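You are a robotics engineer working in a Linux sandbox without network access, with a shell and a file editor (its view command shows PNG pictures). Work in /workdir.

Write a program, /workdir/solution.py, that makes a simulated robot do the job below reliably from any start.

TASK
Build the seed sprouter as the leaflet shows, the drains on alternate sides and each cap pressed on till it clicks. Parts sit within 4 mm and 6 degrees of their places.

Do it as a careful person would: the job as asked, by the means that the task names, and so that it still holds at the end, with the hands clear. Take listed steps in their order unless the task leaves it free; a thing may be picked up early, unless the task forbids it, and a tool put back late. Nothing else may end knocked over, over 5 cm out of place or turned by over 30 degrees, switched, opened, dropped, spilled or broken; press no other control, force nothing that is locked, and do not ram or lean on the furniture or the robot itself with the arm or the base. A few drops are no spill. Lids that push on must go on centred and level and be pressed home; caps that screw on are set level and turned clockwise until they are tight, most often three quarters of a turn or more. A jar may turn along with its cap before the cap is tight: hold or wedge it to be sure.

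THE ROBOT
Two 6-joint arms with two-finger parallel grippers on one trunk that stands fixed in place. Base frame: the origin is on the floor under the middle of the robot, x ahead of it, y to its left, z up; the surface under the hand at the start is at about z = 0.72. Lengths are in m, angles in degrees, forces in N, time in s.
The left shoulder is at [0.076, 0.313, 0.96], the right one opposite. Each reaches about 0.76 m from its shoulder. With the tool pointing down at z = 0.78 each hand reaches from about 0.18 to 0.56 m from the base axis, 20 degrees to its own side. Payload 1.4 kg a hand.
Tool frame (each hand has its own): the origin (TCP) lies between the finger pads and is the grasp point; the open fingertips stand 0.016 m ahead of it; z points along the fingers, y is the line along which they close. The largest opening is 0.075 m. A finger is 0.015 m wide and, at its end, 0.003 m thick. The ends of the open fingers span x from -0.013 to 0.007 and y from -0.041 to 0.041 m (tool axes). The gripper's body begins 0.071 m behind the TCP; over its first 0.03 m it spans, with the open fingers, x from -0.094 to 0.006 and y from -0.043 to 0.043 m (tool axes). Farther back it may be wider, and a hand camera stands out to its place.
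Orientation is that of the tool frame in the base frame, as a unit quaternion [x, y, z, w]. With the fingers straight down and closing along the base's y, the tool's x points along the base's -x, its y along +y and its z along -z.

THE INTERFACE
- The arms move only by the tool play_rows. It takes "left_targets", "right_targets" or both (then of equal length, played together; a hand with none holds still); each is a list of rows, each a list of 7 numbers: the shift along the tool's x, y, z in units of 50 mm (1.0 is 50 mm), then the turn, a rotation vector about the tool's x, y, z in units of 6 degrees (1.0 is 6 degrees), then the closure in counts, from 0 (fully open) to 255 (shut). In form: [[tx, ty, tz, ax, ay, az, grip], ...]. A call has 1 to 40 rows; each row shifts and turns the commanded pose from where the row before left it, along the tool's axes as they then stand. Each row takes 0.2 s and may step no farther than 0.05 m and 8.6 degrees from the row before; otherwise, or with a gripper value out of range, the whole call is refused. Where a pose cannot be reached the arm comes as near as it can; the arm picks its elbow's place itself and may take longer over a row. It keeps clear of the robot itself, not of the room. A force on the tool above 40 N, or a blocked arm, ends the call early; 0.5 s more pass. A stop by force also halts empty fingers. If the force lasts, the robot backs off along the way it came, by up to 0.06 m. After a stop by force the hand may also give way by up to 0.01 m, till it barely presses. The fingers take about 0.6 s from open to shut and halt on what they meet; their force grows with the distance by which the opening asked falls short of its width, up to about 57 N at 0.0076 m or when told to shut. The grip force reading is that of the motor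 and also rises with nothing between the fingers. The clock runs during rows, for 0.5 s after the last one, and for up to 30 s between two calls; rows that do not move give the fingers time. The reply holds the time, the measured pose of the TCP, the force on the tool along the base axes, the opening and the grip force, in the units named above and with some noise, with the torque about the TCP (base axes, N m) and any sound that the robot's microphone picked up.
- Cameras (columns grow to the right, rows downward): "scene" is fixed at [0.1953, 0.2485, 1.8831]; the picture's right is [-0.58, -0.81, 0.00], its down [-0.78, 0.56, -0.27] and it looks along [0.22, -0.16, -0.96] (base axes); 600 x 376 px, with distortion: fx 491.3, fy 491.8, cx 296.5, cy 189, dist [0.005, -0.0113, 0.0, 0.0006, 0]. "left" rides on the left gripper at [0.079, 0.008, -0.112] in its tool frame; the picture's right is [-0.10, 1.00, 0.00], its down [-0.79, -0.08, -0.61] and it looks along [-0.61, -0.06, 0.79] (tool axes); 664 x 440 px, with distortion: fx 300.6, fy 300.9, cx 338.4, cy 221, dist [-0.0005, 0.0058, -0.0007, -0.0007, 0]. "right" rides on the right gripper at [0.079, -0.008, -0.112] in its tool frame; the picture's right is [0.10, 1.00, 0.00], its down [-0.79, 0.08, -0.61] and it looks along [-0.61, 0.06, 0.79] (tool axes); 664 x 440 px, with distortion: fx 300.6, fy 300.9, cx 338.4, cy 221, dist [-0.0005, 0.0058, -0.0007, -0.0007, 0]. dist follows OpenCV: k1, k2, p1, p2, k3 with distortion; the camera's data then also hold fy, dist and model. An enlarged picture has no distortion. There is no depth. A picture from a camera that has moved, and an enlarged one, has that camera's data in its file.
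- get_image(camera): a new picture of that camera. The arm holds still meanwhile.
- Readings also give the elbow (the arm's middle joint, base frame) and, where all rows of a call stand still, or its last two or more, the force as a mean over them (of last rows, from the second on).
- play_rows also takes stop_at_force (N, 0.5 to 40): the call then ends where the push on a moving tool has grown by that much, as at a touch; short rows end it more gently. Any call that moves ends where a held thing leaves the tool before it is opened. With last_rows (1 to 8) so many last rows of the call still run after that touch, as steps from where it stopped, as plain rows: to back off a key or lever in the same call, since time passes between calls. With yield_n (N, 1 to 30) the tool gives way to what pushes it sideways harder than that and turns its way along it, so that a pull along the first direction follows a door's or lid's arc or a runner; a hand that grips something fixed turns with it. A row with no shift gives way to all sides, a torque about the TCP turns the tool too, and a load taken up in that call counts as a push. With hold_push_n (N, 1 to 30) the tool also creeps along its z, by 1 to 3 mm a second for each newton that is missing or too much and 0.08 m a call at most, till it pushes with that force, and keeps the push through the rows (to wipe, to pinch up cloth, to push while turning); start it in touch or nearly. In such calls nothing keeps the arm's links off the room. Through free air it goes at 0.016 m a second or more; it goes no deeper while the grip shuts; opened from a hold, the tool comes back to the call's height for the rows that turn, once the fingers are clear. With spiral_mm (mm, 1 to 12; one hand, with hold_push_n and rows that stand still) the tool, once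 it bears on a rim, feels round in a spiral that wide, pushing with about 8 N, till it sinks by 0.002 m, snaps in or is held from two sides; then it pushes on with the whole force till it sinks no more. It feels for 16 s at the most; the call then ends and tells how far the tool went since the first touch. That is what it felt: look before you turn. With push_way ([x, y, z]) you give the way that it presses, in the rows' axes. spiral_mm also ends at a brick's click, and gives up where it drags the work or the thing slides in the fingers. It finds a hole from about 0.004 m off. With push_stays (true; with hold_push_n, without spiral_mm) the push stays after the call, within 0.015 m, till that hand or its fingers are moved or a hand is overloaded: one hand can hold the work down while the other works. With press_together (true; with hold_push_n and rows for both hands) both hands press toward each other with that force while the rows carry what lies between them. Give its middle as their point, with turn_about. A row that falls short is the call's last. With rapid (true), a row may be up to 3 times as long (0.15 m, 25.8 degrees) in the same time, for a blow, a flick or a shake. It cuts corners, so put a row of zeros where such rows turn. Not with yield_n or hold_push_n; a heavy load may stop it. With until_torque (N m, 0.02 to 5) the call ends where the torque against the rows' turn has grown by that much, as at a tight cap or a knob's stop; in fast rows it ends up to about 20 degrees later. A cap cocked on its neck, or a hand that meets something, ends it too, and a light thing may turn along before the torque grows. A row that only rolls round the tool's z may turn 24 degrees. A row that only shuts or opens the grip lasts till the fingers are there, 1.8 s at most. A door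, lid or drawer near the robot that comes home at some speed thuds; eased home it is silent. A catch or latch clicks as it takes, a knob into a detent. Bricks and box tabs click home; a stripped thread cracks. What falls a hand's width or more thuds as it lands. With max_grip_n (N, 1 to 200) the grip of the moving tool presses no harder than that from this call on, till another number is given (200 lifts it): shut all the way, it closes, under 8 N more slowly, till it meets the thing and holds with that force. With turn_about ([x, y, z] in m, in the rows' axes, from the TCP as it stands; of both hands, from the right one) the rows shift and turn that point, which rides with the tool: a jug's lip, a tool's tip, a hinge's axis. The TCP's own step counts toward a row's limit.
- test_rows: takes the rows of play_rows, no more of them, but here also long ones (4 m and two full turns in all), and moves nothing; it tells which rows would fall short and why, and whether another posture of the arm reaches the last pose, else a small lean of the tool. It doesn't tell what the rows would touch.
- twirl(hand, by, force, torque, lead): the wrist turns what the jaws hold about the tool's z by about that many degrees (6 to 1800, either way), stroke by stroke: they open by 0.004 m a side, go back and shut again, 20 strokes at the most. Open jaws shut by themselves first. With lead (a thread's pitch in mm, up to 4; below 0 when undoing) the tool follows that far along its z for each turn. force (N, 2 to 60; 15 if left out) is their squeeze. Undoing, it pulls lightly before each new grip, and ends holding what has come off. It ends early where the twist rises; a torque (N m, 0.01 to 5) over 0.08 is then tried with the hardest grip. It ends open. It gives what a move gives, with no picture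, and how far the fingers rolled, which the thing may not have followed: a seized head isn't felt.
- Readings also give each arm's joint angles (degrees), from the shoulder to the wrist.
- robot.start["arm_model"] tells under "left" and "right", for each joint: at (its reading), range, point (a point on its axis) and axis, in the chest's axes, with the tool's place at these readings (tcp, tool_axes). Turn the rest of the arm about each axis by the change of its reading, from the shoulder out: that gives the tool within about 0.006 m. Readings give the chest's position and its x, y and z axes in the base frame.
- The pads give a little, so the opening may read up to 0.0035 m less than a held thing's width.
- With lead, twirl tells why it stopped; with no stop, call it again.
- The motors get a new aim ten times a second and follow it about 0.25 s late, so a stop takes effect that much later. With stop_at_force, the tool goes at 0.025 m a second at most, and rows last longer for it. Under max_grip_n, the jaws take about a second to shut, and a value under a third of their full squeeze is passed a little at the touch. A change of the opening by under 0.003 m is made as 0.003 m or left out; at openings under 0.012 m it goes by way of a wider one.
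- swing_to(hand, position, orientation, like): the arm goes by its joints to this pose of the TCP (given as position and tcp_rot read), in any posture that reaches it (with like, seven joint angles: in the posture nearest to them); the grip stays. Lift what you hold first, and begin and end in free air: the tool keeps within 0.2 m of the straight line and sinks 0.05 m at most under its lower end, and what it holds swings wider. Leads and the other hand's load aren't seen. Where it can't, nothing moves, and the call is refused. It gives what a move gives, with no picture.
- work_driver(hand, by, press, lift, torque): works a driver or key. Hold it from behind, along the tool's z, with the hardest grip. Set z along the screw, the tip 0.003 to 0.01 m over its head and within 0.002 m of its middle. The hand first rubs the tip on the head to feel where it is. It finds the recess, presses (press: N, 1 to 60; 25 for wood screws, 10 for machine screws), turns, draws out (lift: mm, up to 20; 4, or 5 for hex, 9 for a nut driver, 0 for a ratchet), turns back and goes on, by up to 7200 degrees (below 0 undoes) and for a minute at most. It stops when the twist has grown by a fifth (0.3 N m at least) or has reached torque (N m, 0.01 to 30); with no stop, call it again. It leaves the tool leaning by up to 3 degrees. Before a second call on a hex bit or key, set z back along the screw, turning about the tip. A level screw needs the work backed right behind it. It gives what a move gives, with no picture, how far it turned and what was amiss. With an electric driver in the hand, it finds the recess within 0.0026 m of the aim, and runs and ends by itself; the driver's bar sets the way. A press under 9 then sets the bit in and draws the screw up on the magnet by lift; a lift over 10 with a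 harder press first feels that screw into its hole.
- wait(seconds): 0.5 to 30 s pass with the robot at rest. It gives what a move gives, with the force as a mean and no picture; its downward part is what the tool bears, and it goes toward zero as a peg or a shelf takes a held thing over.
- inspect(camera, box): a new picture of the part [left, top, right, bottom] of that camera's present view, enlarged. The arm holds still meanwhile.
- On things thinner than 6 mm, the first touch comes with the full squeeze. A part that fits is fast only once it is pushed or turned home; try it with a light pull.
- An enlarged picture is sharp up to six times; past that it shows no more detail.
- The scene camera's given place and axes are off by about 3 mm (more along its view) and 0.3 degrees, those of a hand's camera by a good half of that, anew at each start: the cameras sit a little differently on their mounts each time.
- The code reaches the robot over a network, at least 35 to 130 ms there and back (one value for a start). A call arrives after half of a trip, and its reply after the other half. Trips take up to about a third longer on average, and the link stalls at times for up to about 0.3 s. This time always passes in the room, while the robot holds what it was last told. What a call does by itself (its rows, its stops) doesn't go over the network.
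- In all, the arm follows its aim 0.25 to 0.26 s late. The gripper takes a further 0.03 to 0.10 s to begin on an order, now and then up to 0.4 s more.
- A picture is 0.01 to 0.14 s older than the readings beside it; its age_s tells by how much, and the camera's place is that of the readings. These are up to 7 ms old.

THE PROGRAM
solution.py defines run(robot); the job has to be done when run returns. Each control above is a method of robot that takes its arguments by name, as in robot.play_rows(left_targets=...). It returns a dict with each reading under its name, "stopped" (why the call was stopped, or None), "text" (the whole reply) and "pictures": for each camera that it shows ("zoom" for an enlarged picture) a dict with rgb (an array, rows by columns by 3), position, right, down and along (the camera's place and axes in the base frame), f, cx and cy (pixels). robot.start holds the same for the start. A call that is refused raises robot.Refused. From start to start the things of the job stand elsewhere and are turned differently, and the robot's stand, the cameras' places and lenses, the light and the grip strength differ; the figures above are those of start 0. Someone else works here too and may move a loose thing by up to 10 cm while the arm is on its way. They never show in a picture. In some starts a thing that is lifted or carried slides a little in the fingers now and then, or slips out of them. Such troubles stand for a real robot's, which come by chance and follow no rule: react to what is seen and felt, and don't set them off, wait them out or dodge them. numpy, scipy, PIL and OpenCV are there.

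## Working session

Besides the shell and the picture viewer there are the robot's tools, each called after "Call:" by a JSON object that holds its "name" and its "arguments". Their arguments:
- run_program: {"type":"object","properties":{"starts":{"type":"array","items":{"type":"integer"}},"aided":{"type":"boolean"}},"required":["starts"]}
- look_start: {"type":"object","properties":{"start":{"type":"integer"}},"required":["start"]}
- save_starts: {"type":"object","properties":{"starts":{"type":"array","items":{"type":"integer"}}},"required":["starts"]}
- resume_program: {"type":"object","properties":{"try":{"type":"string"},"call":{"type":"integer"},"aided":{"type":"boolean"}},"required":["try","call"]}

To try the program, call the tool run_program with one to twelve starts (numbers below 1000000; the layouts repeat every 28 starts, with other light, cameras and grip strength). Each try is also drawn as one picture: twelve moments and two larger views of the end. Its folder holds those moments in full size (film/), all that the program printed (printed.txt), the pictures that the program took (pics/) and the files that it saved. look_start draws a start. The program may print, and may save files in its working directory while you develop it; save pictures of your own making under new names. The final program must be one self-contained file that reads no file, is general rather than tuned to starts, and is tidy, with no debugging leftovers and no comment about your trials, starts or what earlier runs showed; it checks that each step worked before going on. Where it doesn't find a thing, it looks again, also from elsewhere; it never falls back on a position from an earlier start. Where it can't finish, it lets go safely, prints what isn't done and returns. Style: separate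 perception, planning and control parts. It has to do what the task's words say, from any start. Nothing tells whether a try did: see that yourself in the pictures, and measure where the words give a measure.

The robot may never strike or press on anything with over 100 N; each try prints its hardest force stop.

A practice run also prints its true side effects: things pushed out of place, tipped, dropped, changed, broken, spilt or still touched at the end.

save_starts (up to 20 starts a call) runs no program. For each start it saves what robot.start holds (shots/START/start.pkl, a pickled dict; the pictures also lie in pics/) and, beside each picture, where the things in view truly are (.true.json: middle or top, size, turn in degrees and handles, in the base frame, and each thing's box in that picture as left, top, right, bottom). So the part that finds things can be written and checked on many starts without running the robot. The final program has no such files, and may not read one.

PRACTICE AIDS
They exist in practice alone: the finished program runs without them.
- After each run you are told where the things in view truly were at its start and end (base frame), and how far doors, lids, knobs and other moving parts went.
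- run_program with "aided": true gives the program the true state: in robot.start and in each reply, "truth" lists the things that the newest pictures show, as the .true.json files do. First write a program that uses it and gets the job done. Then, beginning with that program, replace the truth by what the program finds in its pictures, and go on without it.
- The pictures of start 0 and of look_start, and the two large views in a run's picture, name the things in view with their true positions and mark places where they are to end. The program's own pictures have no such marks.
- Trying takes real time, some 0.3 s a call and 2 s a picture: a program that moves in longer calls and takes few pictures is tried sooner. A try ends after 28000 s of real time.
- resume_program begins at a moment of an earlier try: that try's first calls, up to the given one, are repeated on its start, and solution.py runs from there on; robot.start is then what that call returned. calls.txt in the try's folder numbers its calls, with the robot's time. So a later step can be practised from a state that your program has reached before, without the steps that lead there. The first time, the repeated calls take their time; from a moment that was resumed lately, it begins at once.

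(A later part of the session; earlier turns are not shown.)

```bash
cd /workdir; ls dev; wc -l dev/p*.py
```

```text
a1.py
a2.py
a3.py
a4.py
a5.py
a6.py
base0.py
c1.py
c2.py
c3.py
c4.py
d1.py
d2.py
d3.py
d4.py
d5.py
d6.py
d7.py
d8.py
dbg.py
e1.py
e2.py
e3.py
e4.py
e5.py
e6.py
e7.py
exact.py
fit0.py
fits.py
g1.py
g2.py
h1.py
h2.py
h3.py
k1.py
k2.py
layouts.py
lib.py
p1_geometry.py
p2_fit.py
p3_find.py
p4_world.py
p5_plan.py
p6_motion.py
p7_job.py
pv.py
r1.py
replay.py
s1.py
s10.py
s11.py
s12.py
s13.py
s2.py
s3.py
s4.py
s5.py
s6.py
s7.py
s8.py
s9.py
show.py
sub.py
t1.py
t2.py
t3.py
t4.py
t4b.py
t5.py
t6.py
trace.py
undef.py
w1.py
w2.py
x_drag.py
x_drop.py
x_rec.py
x_short.py
x_stiff.py
   548 dev/p1_geometry.py
   260 dev/p2_fit.py
   196 dev/p3_find.py
   518 dev/p4_world.py
   495 dev/p5_plan.py
   123 dev/p6_motion.py
   560 dev/p7_job.py
     6 dev/pv.py
  2706 total
```

```bash
cd /workdir/dev; cat p1_geometry.py
```

```text
"""Builds the seed sprouter: dish, three seed trays, water tray, lid, dividers and caps.

The file has four parts. Geometry holds the parts' and the gripper's measures. Perception finds
the parts in pictures and fits their edges. Planning chooses grasps and paths. Control moves the
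arms, checks each step and runs the job.
"""
import collections
import copy
import functools
import itertools
import math

import cv2
import numpy as np
from scipy.linalg import block_diag
from scipy.spatial import ConvexHull, cKDTree
from scipy.spatial.transform import Rotation

# ======================================================================================
# Geometry
# ======================================================================================

MM = 0.001
DEG = math.pi / 180
TABLE = 0.72
FAR = 80 * MM
HANDS = ("left", "right")
UP = np.array([0.0, 0.0, 1.0])


def rot(vector):
    return cv2.Rodrigues(np.array(vector, float))[0]


def rotvec(matrix):
    return Rotation.from_matrix(matrix).as_rotvec()


def rot_z(angle):
    c, s = math.cos(angle), math.sin(angle)
    return np.array([[c, -s, 0.0], [s, c, 0.0], [0.0, 0.0, 1.0]])


def rot_y(angle):
    c, s = math.cos(angle), math.sin(angle)
    return np.array([[c, 0.0, s], [0.0, 1.0, 0.0], [-s, 0.0, c]])


def pose(turn=None, place=(0.0, 0.0, 0.0)):
    result = np.eye(4)
    if turn is not None:
        result[:3, :3] = turn
    result[:3, 3] = place
    return result


def inverse(frame):
    return pose(frame[:3, :3].T, -frame[:3, :3].T @ frame[:3, 3])


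def apply(frame, points):
    """Points carried by a frame, or by each of an array of frames."""
    if frame.ndim == 2:
        return np.asarray(points, float) @ frame[:3, :3].T + frame[:3, 3]
    return points @ frame[:, :3, :3].transpose(0, 2, 1) + frame[:, None, :3, 3]


def shifted(frame, shift):
    result = frame.copy()
    result[..., :3, 3] += shift
    return result


def nudged(frame, step):
    """The frame after a step (shift, rotation vector) in base axes about its own origin."""
    return pose(rot(step[3:]) @ frame[:3, :3], frame[:3, 3] + step[:3])


def step_between(start, end):
    """The step for which nudged(start, step) is end."""
    return np.r_[end[:3, 3] - start[:3, 3], rotvec(end[:3, :3] @ start[:3, :3].T)]


def upright(x, y, z, yaw=0.0):
    """A level frame."""
    return pose(rot_z(yaw), (x, y, z))


def yaw_of(frame):
    return math.atan2(frame[1, 0] - frame[0, 1], frame[0, 0] + frame[1, 1])


def tilt_of(frame):
    return math.acos(min(1.0, max(-1.0, frame[2, 2])))


def toppled(frame):
    return tilt_of(frame) > 45 * DEG


def levelled(frame, z=None):
    """The frame without its tilt, and at this height if one is given."""
    return upright(frame[0, 3], frame[1, 3], frame[2, 3] if z is None else z, yaw_of(frame))


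def rested(shape, turn, place):
    """The frame of a shape that is turned so, has its middle over the place and its lowest point at that height."""
    middle = turn @ shape.middle
    return pose(turn, np.array(place) - (middle[0], middle[1], (shape.corners @ turn[2]).min()))


def wrap(angle, period=2 * math.pi):
    return (angle + period / 2) % period - period / 2


def length(vector):
    return float(np.linalg.norm(vector))


def skew(v):
    return np.array([[0.0, -v[2], v[1]], [v[2], 0.0, -v[0]], [-v[1], v[0], 0.0]])


def tool_pose(place, heading, lean=0.0):
    """Fingers down, camera on the side opposite to the heading, tips leaning toward the heading."""
    return pose(rot_z(heading) @ rot_y(-lean) @ np.diag([-1.0, 1.0, -1.0]), place)


def spread(shift, turn):
    """Covariance of a step from its standard deviations (one number or three for each half)."""
    return np.diag(np.r_[np.ones(3) * shift, np.ones(3) * turn] ** 2)


def lever(origin, point):
    """Turns a step of a body, taken about origin, into the same step taken about point."""
    result = np.eye(6)
    result[:3, 3:] = -skew(np.asarray(point) - origin)
    return result


def axes_of(frame):
    """Turns a step in the frame's axes into the same step in base axes."""
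    return np.kron(np.eye(2), frame[:3, :3])


class Box:
    """A solid between two corners (mm)."""

    def __init__(self, low, high):
        self.low, self.high = np.array(low) * MM, np.array(high) * MM

    def crossing(self, points, ways):
        """Where along the rays they enter and leave the box."""
        ways = np.where(np.abs(ways) < 1e-9, 1e-9, ways)
        a, b = (self.low + 0.2 * MM - points) / ways, (self.high - 0.2 * MM - points) / ways
        return np.minimum(a, b).max(1), np.maximum(a, b).min(1)

    def distance(self, points):
        over = np.maximum(self.low - points, points - self.high)
        return np.linalg.norm(np.maximum(over, 0), axis=-1) + np.minimum(over.max(-1), 0)


class Cylinder:
    """An upright solid with its axis at x = offset (mm)."""

    def __init__(self, radius, bottom, top, offset=0.0):
        self.radius, self.bottom, self.top = radius * MM, bottom * MM, top * MM
        self.axis = np.array([offset * MM, 0.0])

    def crossing(self, points, ways):
        p, d = points[:, :2] - self.axis, ways[:, :2]
        a, b = (d * d).sum(1) + 1e-12, (p * d).sum(1)
        square = b * b - a * ((p * p).sum(1) - (self.radius - 0.2 * MM) ** 2)
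        root = np.sqrt(np.maximum(square, 0))
        rise = np.where(np.abs(ways[:, 2]) < 1e-9, 1e-9, ways[:, 2])
        u, v = (self.bottom + 0.2 * MM - points[:, 2]) / rise, (self.top - 0.2 * MM - points[:, 2]) / rise
        return np.maximum((-b - root) / a, np.minimum(u, v)), np.minimum((-b + root) / a, np.maximum(u, v))

    def distance(self, points):
        out = np.linalg.norm(points[..., :2] - self.axis, axis=-1) - self.radius
        over = np.maximum(self.bottom - points[..., 2], points[..., 2] - self.top)
        return np.hypot(np.maximum(out, 0), np.maximum(over, 0)) + np.minimum(np.maximum(out, over), 0)


# Kinds of edges: those that nearly always show, fainter ones, and the grooves round a tray's drain.
MAIN, MINOR, RING = 0, 1, 2


class Shape:
    """A part's solids and the edges that show in pictures. Measures in mm, origin under its middle.

    The period is the turn after which the part looks the same again; 0 for a round part. The berth
    is extra room that is kept round it.
    """

    def __init__(self, name, colour, size, solids, period=360, berth=0):
        self.name, self.colour, self.solids = name, colour, solids
        self.period, self.berth = period * DEG, berth * MM
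        self.size = np.array(size) * MM
        self.middle = np.array([0.0, 0.0, self.size[2] / 2])
        self.corners = np.array(list(itertools.product((-0.5, 0.5), (-0.5, 0.5), (0, 1)))) * self.size
        self.points, self.tangents, self.kinds = np.zeros((0, 3)), np.zeros((0, 3)), np.zeros(0, int)
        self.outlines = []

    def add(self, points, tangents, kind):
        self.points = np.vstack([self.points, points * MM])
        self.tangents = np.vstack([self.tangents, tangents])
        self.kinds = np.r_[self.kinds, np.broadcast_to(kind, len(points))]

    def line(self, start, end, count, kind=MAIN):
        start, way = np.array(start, float), np.subtract(end, start)
        share = (np.arange(count)[:, None] + 0.5) / count
        self.add(start + share * way, np.tile(way / length(way), (count, 1)), kind)

    def rectangle(self, half_x, half_y, z, count, kind=MAIN):
        for sign in (-1, 1):
            self.line((sign * half_x, 2 - half_y, z), (sign * half_x, half_y - 2, z), count, kind)
            self.line((2 - half_x, sign * half_y, z), (half_x - 2, sign * half_y, z), count, kind)

    def circle(self, radius, z, count, kind=MAIN, offset=0.0, within=np.inf):
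        angle = np.arange(count) * 2 * math.pi / count
        points = np.c_[offset + radius * np.cos(angle), radius * np.sin(angle), np.full(count, z)]
        keep = np.abs(points[:, :2]).max(1) < within
        self.add(points[keep], np.c_[-np.sin(angle), np.cos(angle), 0 * angle][keep], kind)

    def edges(self, eye):
        """Points, tangents and kinds of the edges, with the round sides' outlines as seen from eye."""
        points, tangents, kinds = [self.points], [self.tangents], [self.kinds]
        for side, count, kind in self.outlines:
            way = eye[:2] - side.axis
            if length(way) > 1.5 * side.radius:
                heights = np.linspace(side.bottom + MM, side.top - MM, count)
                for sign in (-1, 1):
                    angle = math.atan2(way[1], way[0]) + sign * math.acos(side.radius / length(way))
                    foot = side.axis + side.radius * np.array([math.cos(angle), math.sin(angle)])
                    points.append(np.c_[np.tile(foot, (count, 1)), heights])
                    tangents.append(np.tile(UP, (count, 1)))
                    kinds.append(np.full(count, kind))
        return np.vstack(points), np.vstack(tangents), np.concatenate(kinds)

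    def hides(self, points, eye, behind=False):
        """Which points (in the part's frame) the part hides from the eye, or with behind also backs."""
        hidden = np.zeros(len(points), bool)
        for solid in self.solids:
            enter, leave = solid.crossing(points, eye - points)
            hidden |= np.minimum(leave, 1.0) > np.maximum(enter, -10.0 * behind) + 1e-6
        return hidden

    def distance(self, points):
        return np.min([solid.distance(points) for solid in self.solids], axis=0) - self.berth


# A tray's measures (mm): half widths, the heights of its foot, floor and rim, and its drain's way off the middle.
OUTER, INNER, FOOT, FLOOR, RIM, DRAIN = 65.0, 62.0, 7.0, 11.0, 42.0, 33.0
HOLDER_SLOTS = (-40, 0, 40)


def walls(bottom, top):
    """Four walls that stop short of the rounded corners."""
    half = OUTER - 1.8
    return [box for low, high in ((-OUTER, -INNER), (INNER, OUTER))
            for box in (Box((low, -half, bottom + 0.5), (high, half, top)),
                        Box((-half, low, bottom + 0.5), (half, high, top)))]


def add_rim(shape, bottom, top):
    """Adds the edges of four walls."""
    shape.rectangle(OUTER - 0.1, OUTER - 0.1, top - 0.1, 22)
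    shape.rectangle(INNER, INNER, top - 0.1, 22)
    shape.rectangle(OUTER - 0.1, OUTER - 0.1, bottom + 0.5, 12, MINOR)
    for x, y in itertools.product((0.9 - OUTER, OUTER - 0.9), repeat=2):
        shape.line((x, y, bottom + 3), (x, y, top - 3), 5, MINOR)


def tray_shape(name, colour, ribs):
    """A tray with its drain toward +x. The ribs hold a divider."""
    floor, drain = Box((-INNER, -INNER, FOOT + 0.5), (INNER, INNER, FLOOR)), Cylinder(5, FLOOR, 22, DRAIN)
    solids = walls(FOOT, RIM) + [floor, drain]
    if ribs:
        solids += [Box((-6, 54, FLOOR), (6, INNER, 32)), Box((-6, -INNER, FLOOR), (6, -54, 32))]
    shape = Shape(name, colour, (130, 130, RIM), solids)
    add_rim(shape, FOOT, RIM)
    shape.circle(3.0, 23.5, 12, MINOR, DRAIN)
    for ring in range(11):
        shape.circle(11.7 + 7.31 * ring, FLOOR + 0.5, 24 + 4 * ring, RING, DRAIN, within=58)
    return shape


def dish_shape():
    floor = Box((-INNER, -INNER, 0.5), (INNER, INNER, 3))
    shape = Shape("drip dish", "white", (130, 130, 46), walls(0, 46) + [floor], 90)
    add_rim(shape, 0, 46)
    shape.rectangle(INNER, INNER, 3, 8, MINOR)
    return shape


def lid_shape():
    plate = Box((-OUTER, -OUTER, FOOT + 0.4), (OUTER, OUTER, FLOOR))
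    knob, nipple = Cylinder(16, FLOOR, 29.5), Cylinder(7, 30, 39)
    shape = Shape("lid", "white", (130, 130, 40), [plate, knob, nipple], 90)
    shape.rectangle(OUTER - 0.1, OUTER - 0.1, FLOOR - 0.1, 26)
    shape.rectangle(OUTER - 0.1, OUTER - 0.1, FOOT + 0.4, 16, MINOR)
    shape.circle(16, FLOOR, 32, MINOR)
    shape.circle(16, 29.5, 32, MINOR)
    shape.circle(7, 39, 16, MINOR)
    shape.outlines = [(knob, 8, MINOR), (nipple, 4, MINOR)]
    return shape


def cap_shape(name, colour, radius, height, bore):
    side = Cylinder(radius, 0, height - 1.5)
    shape = Shape(name, colour, (2 * radius, 2 * radius, height), [side, Cylinder(radius - 1.5, 0, height)], 0)
    shape.circle(radius, 0, 48)
    shape.circle(radius - 1.5, height, 36)
    shape.circle(bore, 0, 24, MINOR)
    shape.outlines = [(side, 12, MAIN)]
    return shape


def divider_shape():
    shape = Shape("divider", "white", (3, 122, 22), [Box((-1.5, -61, 0.3), (1.5, 61, 21.8))], 180)
    for sign in (-1, 1):
        shape.line((sign * 1.5, -59, 21.8), (sign * 1.5, 59, 21.8), 44)
        shape.line((sign * 1.5, -59, 0.3), (sign * 1.5, 59, 0.3), 28, MINOR)
        for z in (0, 22):
            shape.line((-0.6, sign * 61, z), (0.6, sign * 61, z), 3, MINOR)
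        for x in (-1.5, 1.5):
            shape.line((x, sign * 61, 2), (x, sign * 61, 20), 8, MINOR)
    return shape


def flat_divider_shape():
    """A divider that lies on its face."""
    shape = Shape("fallen divider", "white", (22, 122, 3), [Box((-11, -61, 0), (11, 61, 3))], 180)
    for sign, (z, kind) in itertools.product((-1, 1), ((3, MAIN), (0, MINOR))):
        shape.line((sign * 11, -60, z), (sign * 11, 60, z), 30, kind)
        shape.line((-10, sign * 61, z), (10, sign * 61, z), 12, kind)
    return shape


@functools.lru_cache(maxsize=None)
def holder_shape(slots):
    """The wooden holder with dividers standing in these slots."""
    solids = [Box((-58, -45, 0), (58, 45, 8))]
    solids += [Box((x - 6, y - 6, 8), (x + 6, y + 6, 17)) for x in HOLDER_SLOTS for y in (-36, 36)]
    solids += [Box((x - 1.5, -61, 8.3), (x + 1.5, 61, 29.8)) for x in slots]
    shape = Shape("divider holder", "wood", (116, 122, 30), solids, period=180)
    shape.slots = slots
    shape.rectangle(58, 45, 8, 24)
    shape.rectangle(58, 45, 0, 16, MINOR)
    for x in slots:
        shape.add(DIVIDER.points / MM + (x, 0, 8), DIVIDER.tangents, DIVIDER.kinds)
    return shape


def leaflet_shape():
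    """The leaflet's sheet, which faces toward -x, with room for the prop behind it."""
    shape = Shape("leaflet", "white", (200, 422, 304), [Box((-100, -211, 0), (100, 211, 304))], berth=8)
    for z, y in ((1, -211), (304, 211)):
        shape.line((-100, -211, z), (-100, 211, z), 30)
        shape.line((-100, y, 0), (-100, y, 304), 24)
    return shape


def crock_shape():
    side = Cylinder(57.5, 0, 135)
    shape = Shape("crock", "blue", (120, 120, 160), [Cylinder(57, 0, 160), Cylinder(59.5, 150, 160)], 0, berth=8)
    shape.circle(57, 0, 48)
    shape.circle(59.5, 160, 48, MINOR)
    shape.outlines = [(side, 20, MAIN)]
    return shape


def wall_shape():
    """The wall on the left, known by the table's edge before it."""
    shape = Shape("wall", "white", (1200, 200, 900), [Box((-600, -92, 0), (600, 100, 900))], 0)
    shape.line((-300, -100, 0), (300, -100, 0), 80)
    return shape


SEED_TRAY = tray_shape("seed tray", "green", ribs=True)
WATER_TRAY = tray_shape("water tray", "blue", ribs=False)
DISH, LID, DIVIDER, FLAT_DIVIDER = dish_shape(), lid_shape(), divider_shape(), flat_divider_shape()
# A divider's frame in that of the flat one, for either long edge as its top.
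ON_EDGE = [pose(rot_y(sign * 90 * DEG), (-sign * 11 * MM, 0, 1.5 * MM)) for sign in (-1, 1)]
SIPHON_CAP, VENT_CAP = cap_shape("siphon cap", "red", 9.5, 20, 5.7), cap_shape("vent cap", "yellow", 14, 16, 7.6)
HOLDERS = [holder_shape(slots) for count in range(4) for slots in itertools.combinations(HOLDER_SLOTS, count)]
TRAYS, CAPS, DIVIDERS = (SEED_TRAY, WATER_TRAY), (SIPHON_CAP, VENT_CAP), (DIVIDER, FLAT_DIVIDER)
TOWER = Shape("finished sprouter", None, (130, 130, 206),
              [Box((-OUTER, -OUTER, 0), (OUTER, OUTER, 190)), Cylinder(16, 0, 206)])
STAND = Shape("stand", None, (360, 900, 1400), [Box((-100, -440, 785), (168, 440, 862)), Cylinder(45, 0, 1400, -30)])


def kind_of(shape):
    """The shape by which the kit lists a part."""
    return DIVIDER if shape in DIVIDERS else shape


def gaps(points, bodies, table=True):
    """Each point's distance from the nearest body or the table, up to FAR."""
    flat = points.reshape(-1, 3)
    result, low, high = np.minimum(flat[:, 2] - TABLE + FAR * (not table), FAR), flat.min(0), flat.max(0)
    for shape, frame in bodies:
        corners = apply(frame, shape.corners)
        if np.all(corners.max(0) > low - FAR) and np.all(corners.min(0) < high + FAR):
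            local = apply(inverse(frame), flat)
            near = (np.abs(local - shape.middle) < shape.size / 2 + FAR).all(1)
            if near.any():
                result[near] = np.minimum(result[near], shape.distance(local[near]))
    return result.reshape(points.shape[:-1])


# A finger's sections in the tool frame: z, the least and the greatest x, and its thickness (mm).
FINGER = ((16, -4, 6, 3), (0, -13, 6.5, 6), (-30, -33, 7, 17), (-48, -58, 7, 24), (-60, -92, 7, 29), (-71, -94, 7, 29))
# The gripper's body as boxes (mm) with their frames in the tool frame: slide, motor, stalk and camera.
BODY = (((-94, -48, -101), (8, 48, -66), pose()), ((-76, -32, -200), (-12, 32, -101), pose()),
        ((-12, -20, -136), (80, 20, -107), pose()),
        ((-13, -21, -26), (13, 21, 0), pose(rot_y(-37.6 * DEG), (0.079, 0, -0.112))))
WIDEST = 75 * MM
PADS = np.array([0, 0, 8]) * MM
FINGERTIPS = np.array(list(itertools.product((-4, 6), (-3, 3), (16,)))) * MM


def gripper_hulls(opening):
    """The fingers and the body as corner points of convex pieces in the tool frame."""
    hulls = []
    for sign in (-1, 1):
        for sections in zip(FINGER, FINGER[1:]):
            hulls.append(np.array([(x * MM, sign * (opening / 2 + y * MM), z * MM)
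                                   for z, low, high, thick in sections for x in (low, high) for y in (0, thick)]))
    return hulls + [apply(frame, np.array(list(itertools.product(*zip(low, high)))) * MM) for low, high, frame in BODY]


def gripper_body(tool, opening):
    """The gripper as a shape with its frame, so that the other hand can be kept clear of it."""
    frame = pose(rot_y(math.pi), (0, 0, FINGER[0][0] * MM))
    hulls = [apply(inverse(frame), hull) / MM for hull in gripper_hulls(opening)]
    return Shape("gripper", None, (200, 100, 220), [Box(hull.min(0), hull.max(0)) for hull in hulls]), tool @ frame


def skin(corners, spacing, faces):
    """Points on the edges, or on the faces too, of one of the gripper's pieces."""
    block = corners.reshape(2, 2, 2, 3)
    counts = [2 + int(np.linalg.norm(np.diff(block, axis=axis), axis=-1).max() / spacing) for axis in range(3)]
    shares = np.array(list(itertools.product(*(np.linspace(0, 1, count) for count in counts))))
    shares = shares[(shares % 1 == 0).sum(1) >= (1 if faces else 2)]
    return np.einsum("na,nb,nc,abcd->nd", *(np.c_[1 - share, share] for share in shares.T), block)


@functools.lru_cache(maxsize=None)
def gripper_cloud(opening):
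    """Points that cover the gripper in the tool frame, and the room that each needs round it."""
    hulls = gripper_hulls(opening)
    pieces = [(skin(hull, 3.5 * MM if hull[:, 2].min() > -35 * MM else 10 * MM, False), 0.0)
              for hull in hulls[:-len(BODY)]]
    pieces += [(skin(hull, 18 * MM, True), 3 * MM) for hull in hulls[-len(BODY):]]
    rooms = [np.full(len(points), room) for points, room in pieces]
    return np.vstack([points for points, _ in pieces]), np.concatenate(rooms)


class Arm:
    """An arm's kinematics. Its joints: swing, shoulder, elbow and wrist pitch, side tilt, and roll.

    The methods take one pose or posture, or arrays of them.
    """

    SHOULDER, UPPER, FORE, WRIST = 0.02, 0.264, 0.2523, 0.0737
    TOOL = np.array([0.044, 0.0, 0.1666])
    LOW = np.array([-100, -85, 20.5, -74, -88, -118]) * DEG
    HIGH = np.array([100, 115, 158, 101.8, 88, 118]) * DEG
    STIFFNESS = np.array([170.0, 400.0, 380.0, 11.0, 13.0, 13.0])

    def __init__(self, hand):
        self.side = 1 if hand == "left" else -1
        self.base = np.array([0.06, 0.3 * self.side, 0.96])

    def solve(self, tools):
        """The joints for tool poses. Out of reach, the elbow's bend comes out below zero."""
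        turn = tools[..., :3, :3]
        wrist = tools[..., :3, 3] - turn @ self.TOOL - self.base
        swing = np.arctan2(wrist[..., 1], wrist[..., 0])
        c, s = np.cos(swing)[..., None], np.sin(swing)[..., None]
        ahead, across = c * turn[..., 0, :] + s * turn[..., 1, :], c * turn[..., 1, :] - s * turn[..., 0, :]
        pitch = np.arctan2(ahead[..., 2], turn[..., 2, 2]) % (2 * math.pi)
        out = np.hypot(wrist[..., 0], wrist[..., 1]) - self.SHOULDER - self.WRIST * np.sin(pitch)
        up = wrist[..., 2] - self.WRIST * np.cos(pitch)
        cosine = (out ** 2 + up ** 2 - self.UPPER ** 2 - self.FORE ** 2) / (2 * self.UPPER * self.FORE)
        elbow = np.arccos(np.clip(cosine, -1, 1))
        shoulder = np.arctan2(out, up) - np.arctan2(self.FORE * np.sin(elbow), self.UPPER + self.FORE * np.cos(elbow))
        return np.stack([swing, shoulder, elbow - np.maximum(cosine - 1, 0), pitch - shoulder - elbow,
                         -np.arcsin(np.clip(across[..., 2], -1, 1)), np.arctan2(across[..., 0], across[..., 1])], -1)

    def slack(self, joints):
        """How far the joint nearest to its limit is from it."""
        return np.minimum(joints - self.LOW, self.HIGH - joints).min(-1)

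    def chain(self, joints):
        """The tool's pose, and a point and the direction of each joint's axis."""
        swing, side, roll = joints[..., 0], joints[..., 4, None], joints[..., 5, None]
        outward = np.stack([np.cos(swing), np.sin(swing), 0 * swing], -1)
        normal = np.cross(UP, outward)
        pitches = np.cumsum(joints[..., 1:4], -1)[..., None]
        links = np.sin(pitches) * outward[..., None, :] + np.cos(pitches) * UP
        points = [self.base + 0 * outward, self.base + self.SHOULDER * outward]
        for index, size in enumerate((self.UPPER, self.FORE, self.WRIST)):
            points.append(points[-1] + size * links[..., index, :])
        hinge = np.cross(normal, links[..., 2, :])
        along = np.cos(side) * links[..., 2, :] - np.sin(side) * normal
        x = np.cos(roll) * hinge + np.sin(roll) * np.cross(along, hinge)
        tools = np.zeros(joints.shape[:-1] + (4, 4))
        tools[..., :3, :3] = np.stack([x, np.cross(along, x), along], -1)
        tools[..., :3, 3] = points[-1] + tools[..., :3, :3] @ self.TOOL
        tools[..., 3, 3] = 1
        axes = [UP + 0 * outward, normal, normal, normal, hinge, along]
        return tools, np.stack(points + points[-1:], -2), np.stack(axes, -2)

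    def jacobian(self, joints):
        """The tool's step for a small turn of each joint."""
        tool, points, axes = self.chain(joints)
        return np.vstack([np.cross(axes, tool[:3, 3] - points).T, axes.T])

    def straining(self, tool, force):
        """The aim that makes the soft joints put this force on what holds the tool at this pose."""
        joints = self.solve(tool)
        return self.chain(joints + force @ self.jacobian(joints)[:3] / self.STIFFNESS)[0]

    def balls(self, joints):
        """Centres of balls of LINK_RADIUS that cover the links. The forearm sets off from a crook over the elbow."""
        _, points, axes = self.chain(joints)
        shoulder, elbow, knuckle, wrist = (points[..., index, :] for index in range(1, 5))
        crook = elbow + 0.25 * np.cross(knuckle - elbow, axes[..., 2, :])
        upper_arm = [shoulder, (shoulder + 2 * elbow) / 3, elbow]
        forearm = [crook + share * (knuckle - crook) for share in np.linspace(0, 1, 6)]
        return np.stack(upper_arm + forearm + [wrist, wrist - 0.06 * axes[..., 4, :]], -2)


def link_hulls(balls):
    """An arm's links as corner points of convex pieces."""
    ways = 0.8 * LINK_RADIUS * np.vstack([np.eye(3), -np.eye(3)])
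    return [np.vstack([a + ways, b + ways]) for a, b in zip(balls, balls[1:])]


def other_hand(hand):
    return HANDS[1 - HANDS.index(hand)]


LINK_RADIUS = 0.045
ARMS = {hand: Arm(hand) for hand in HANDS}
```

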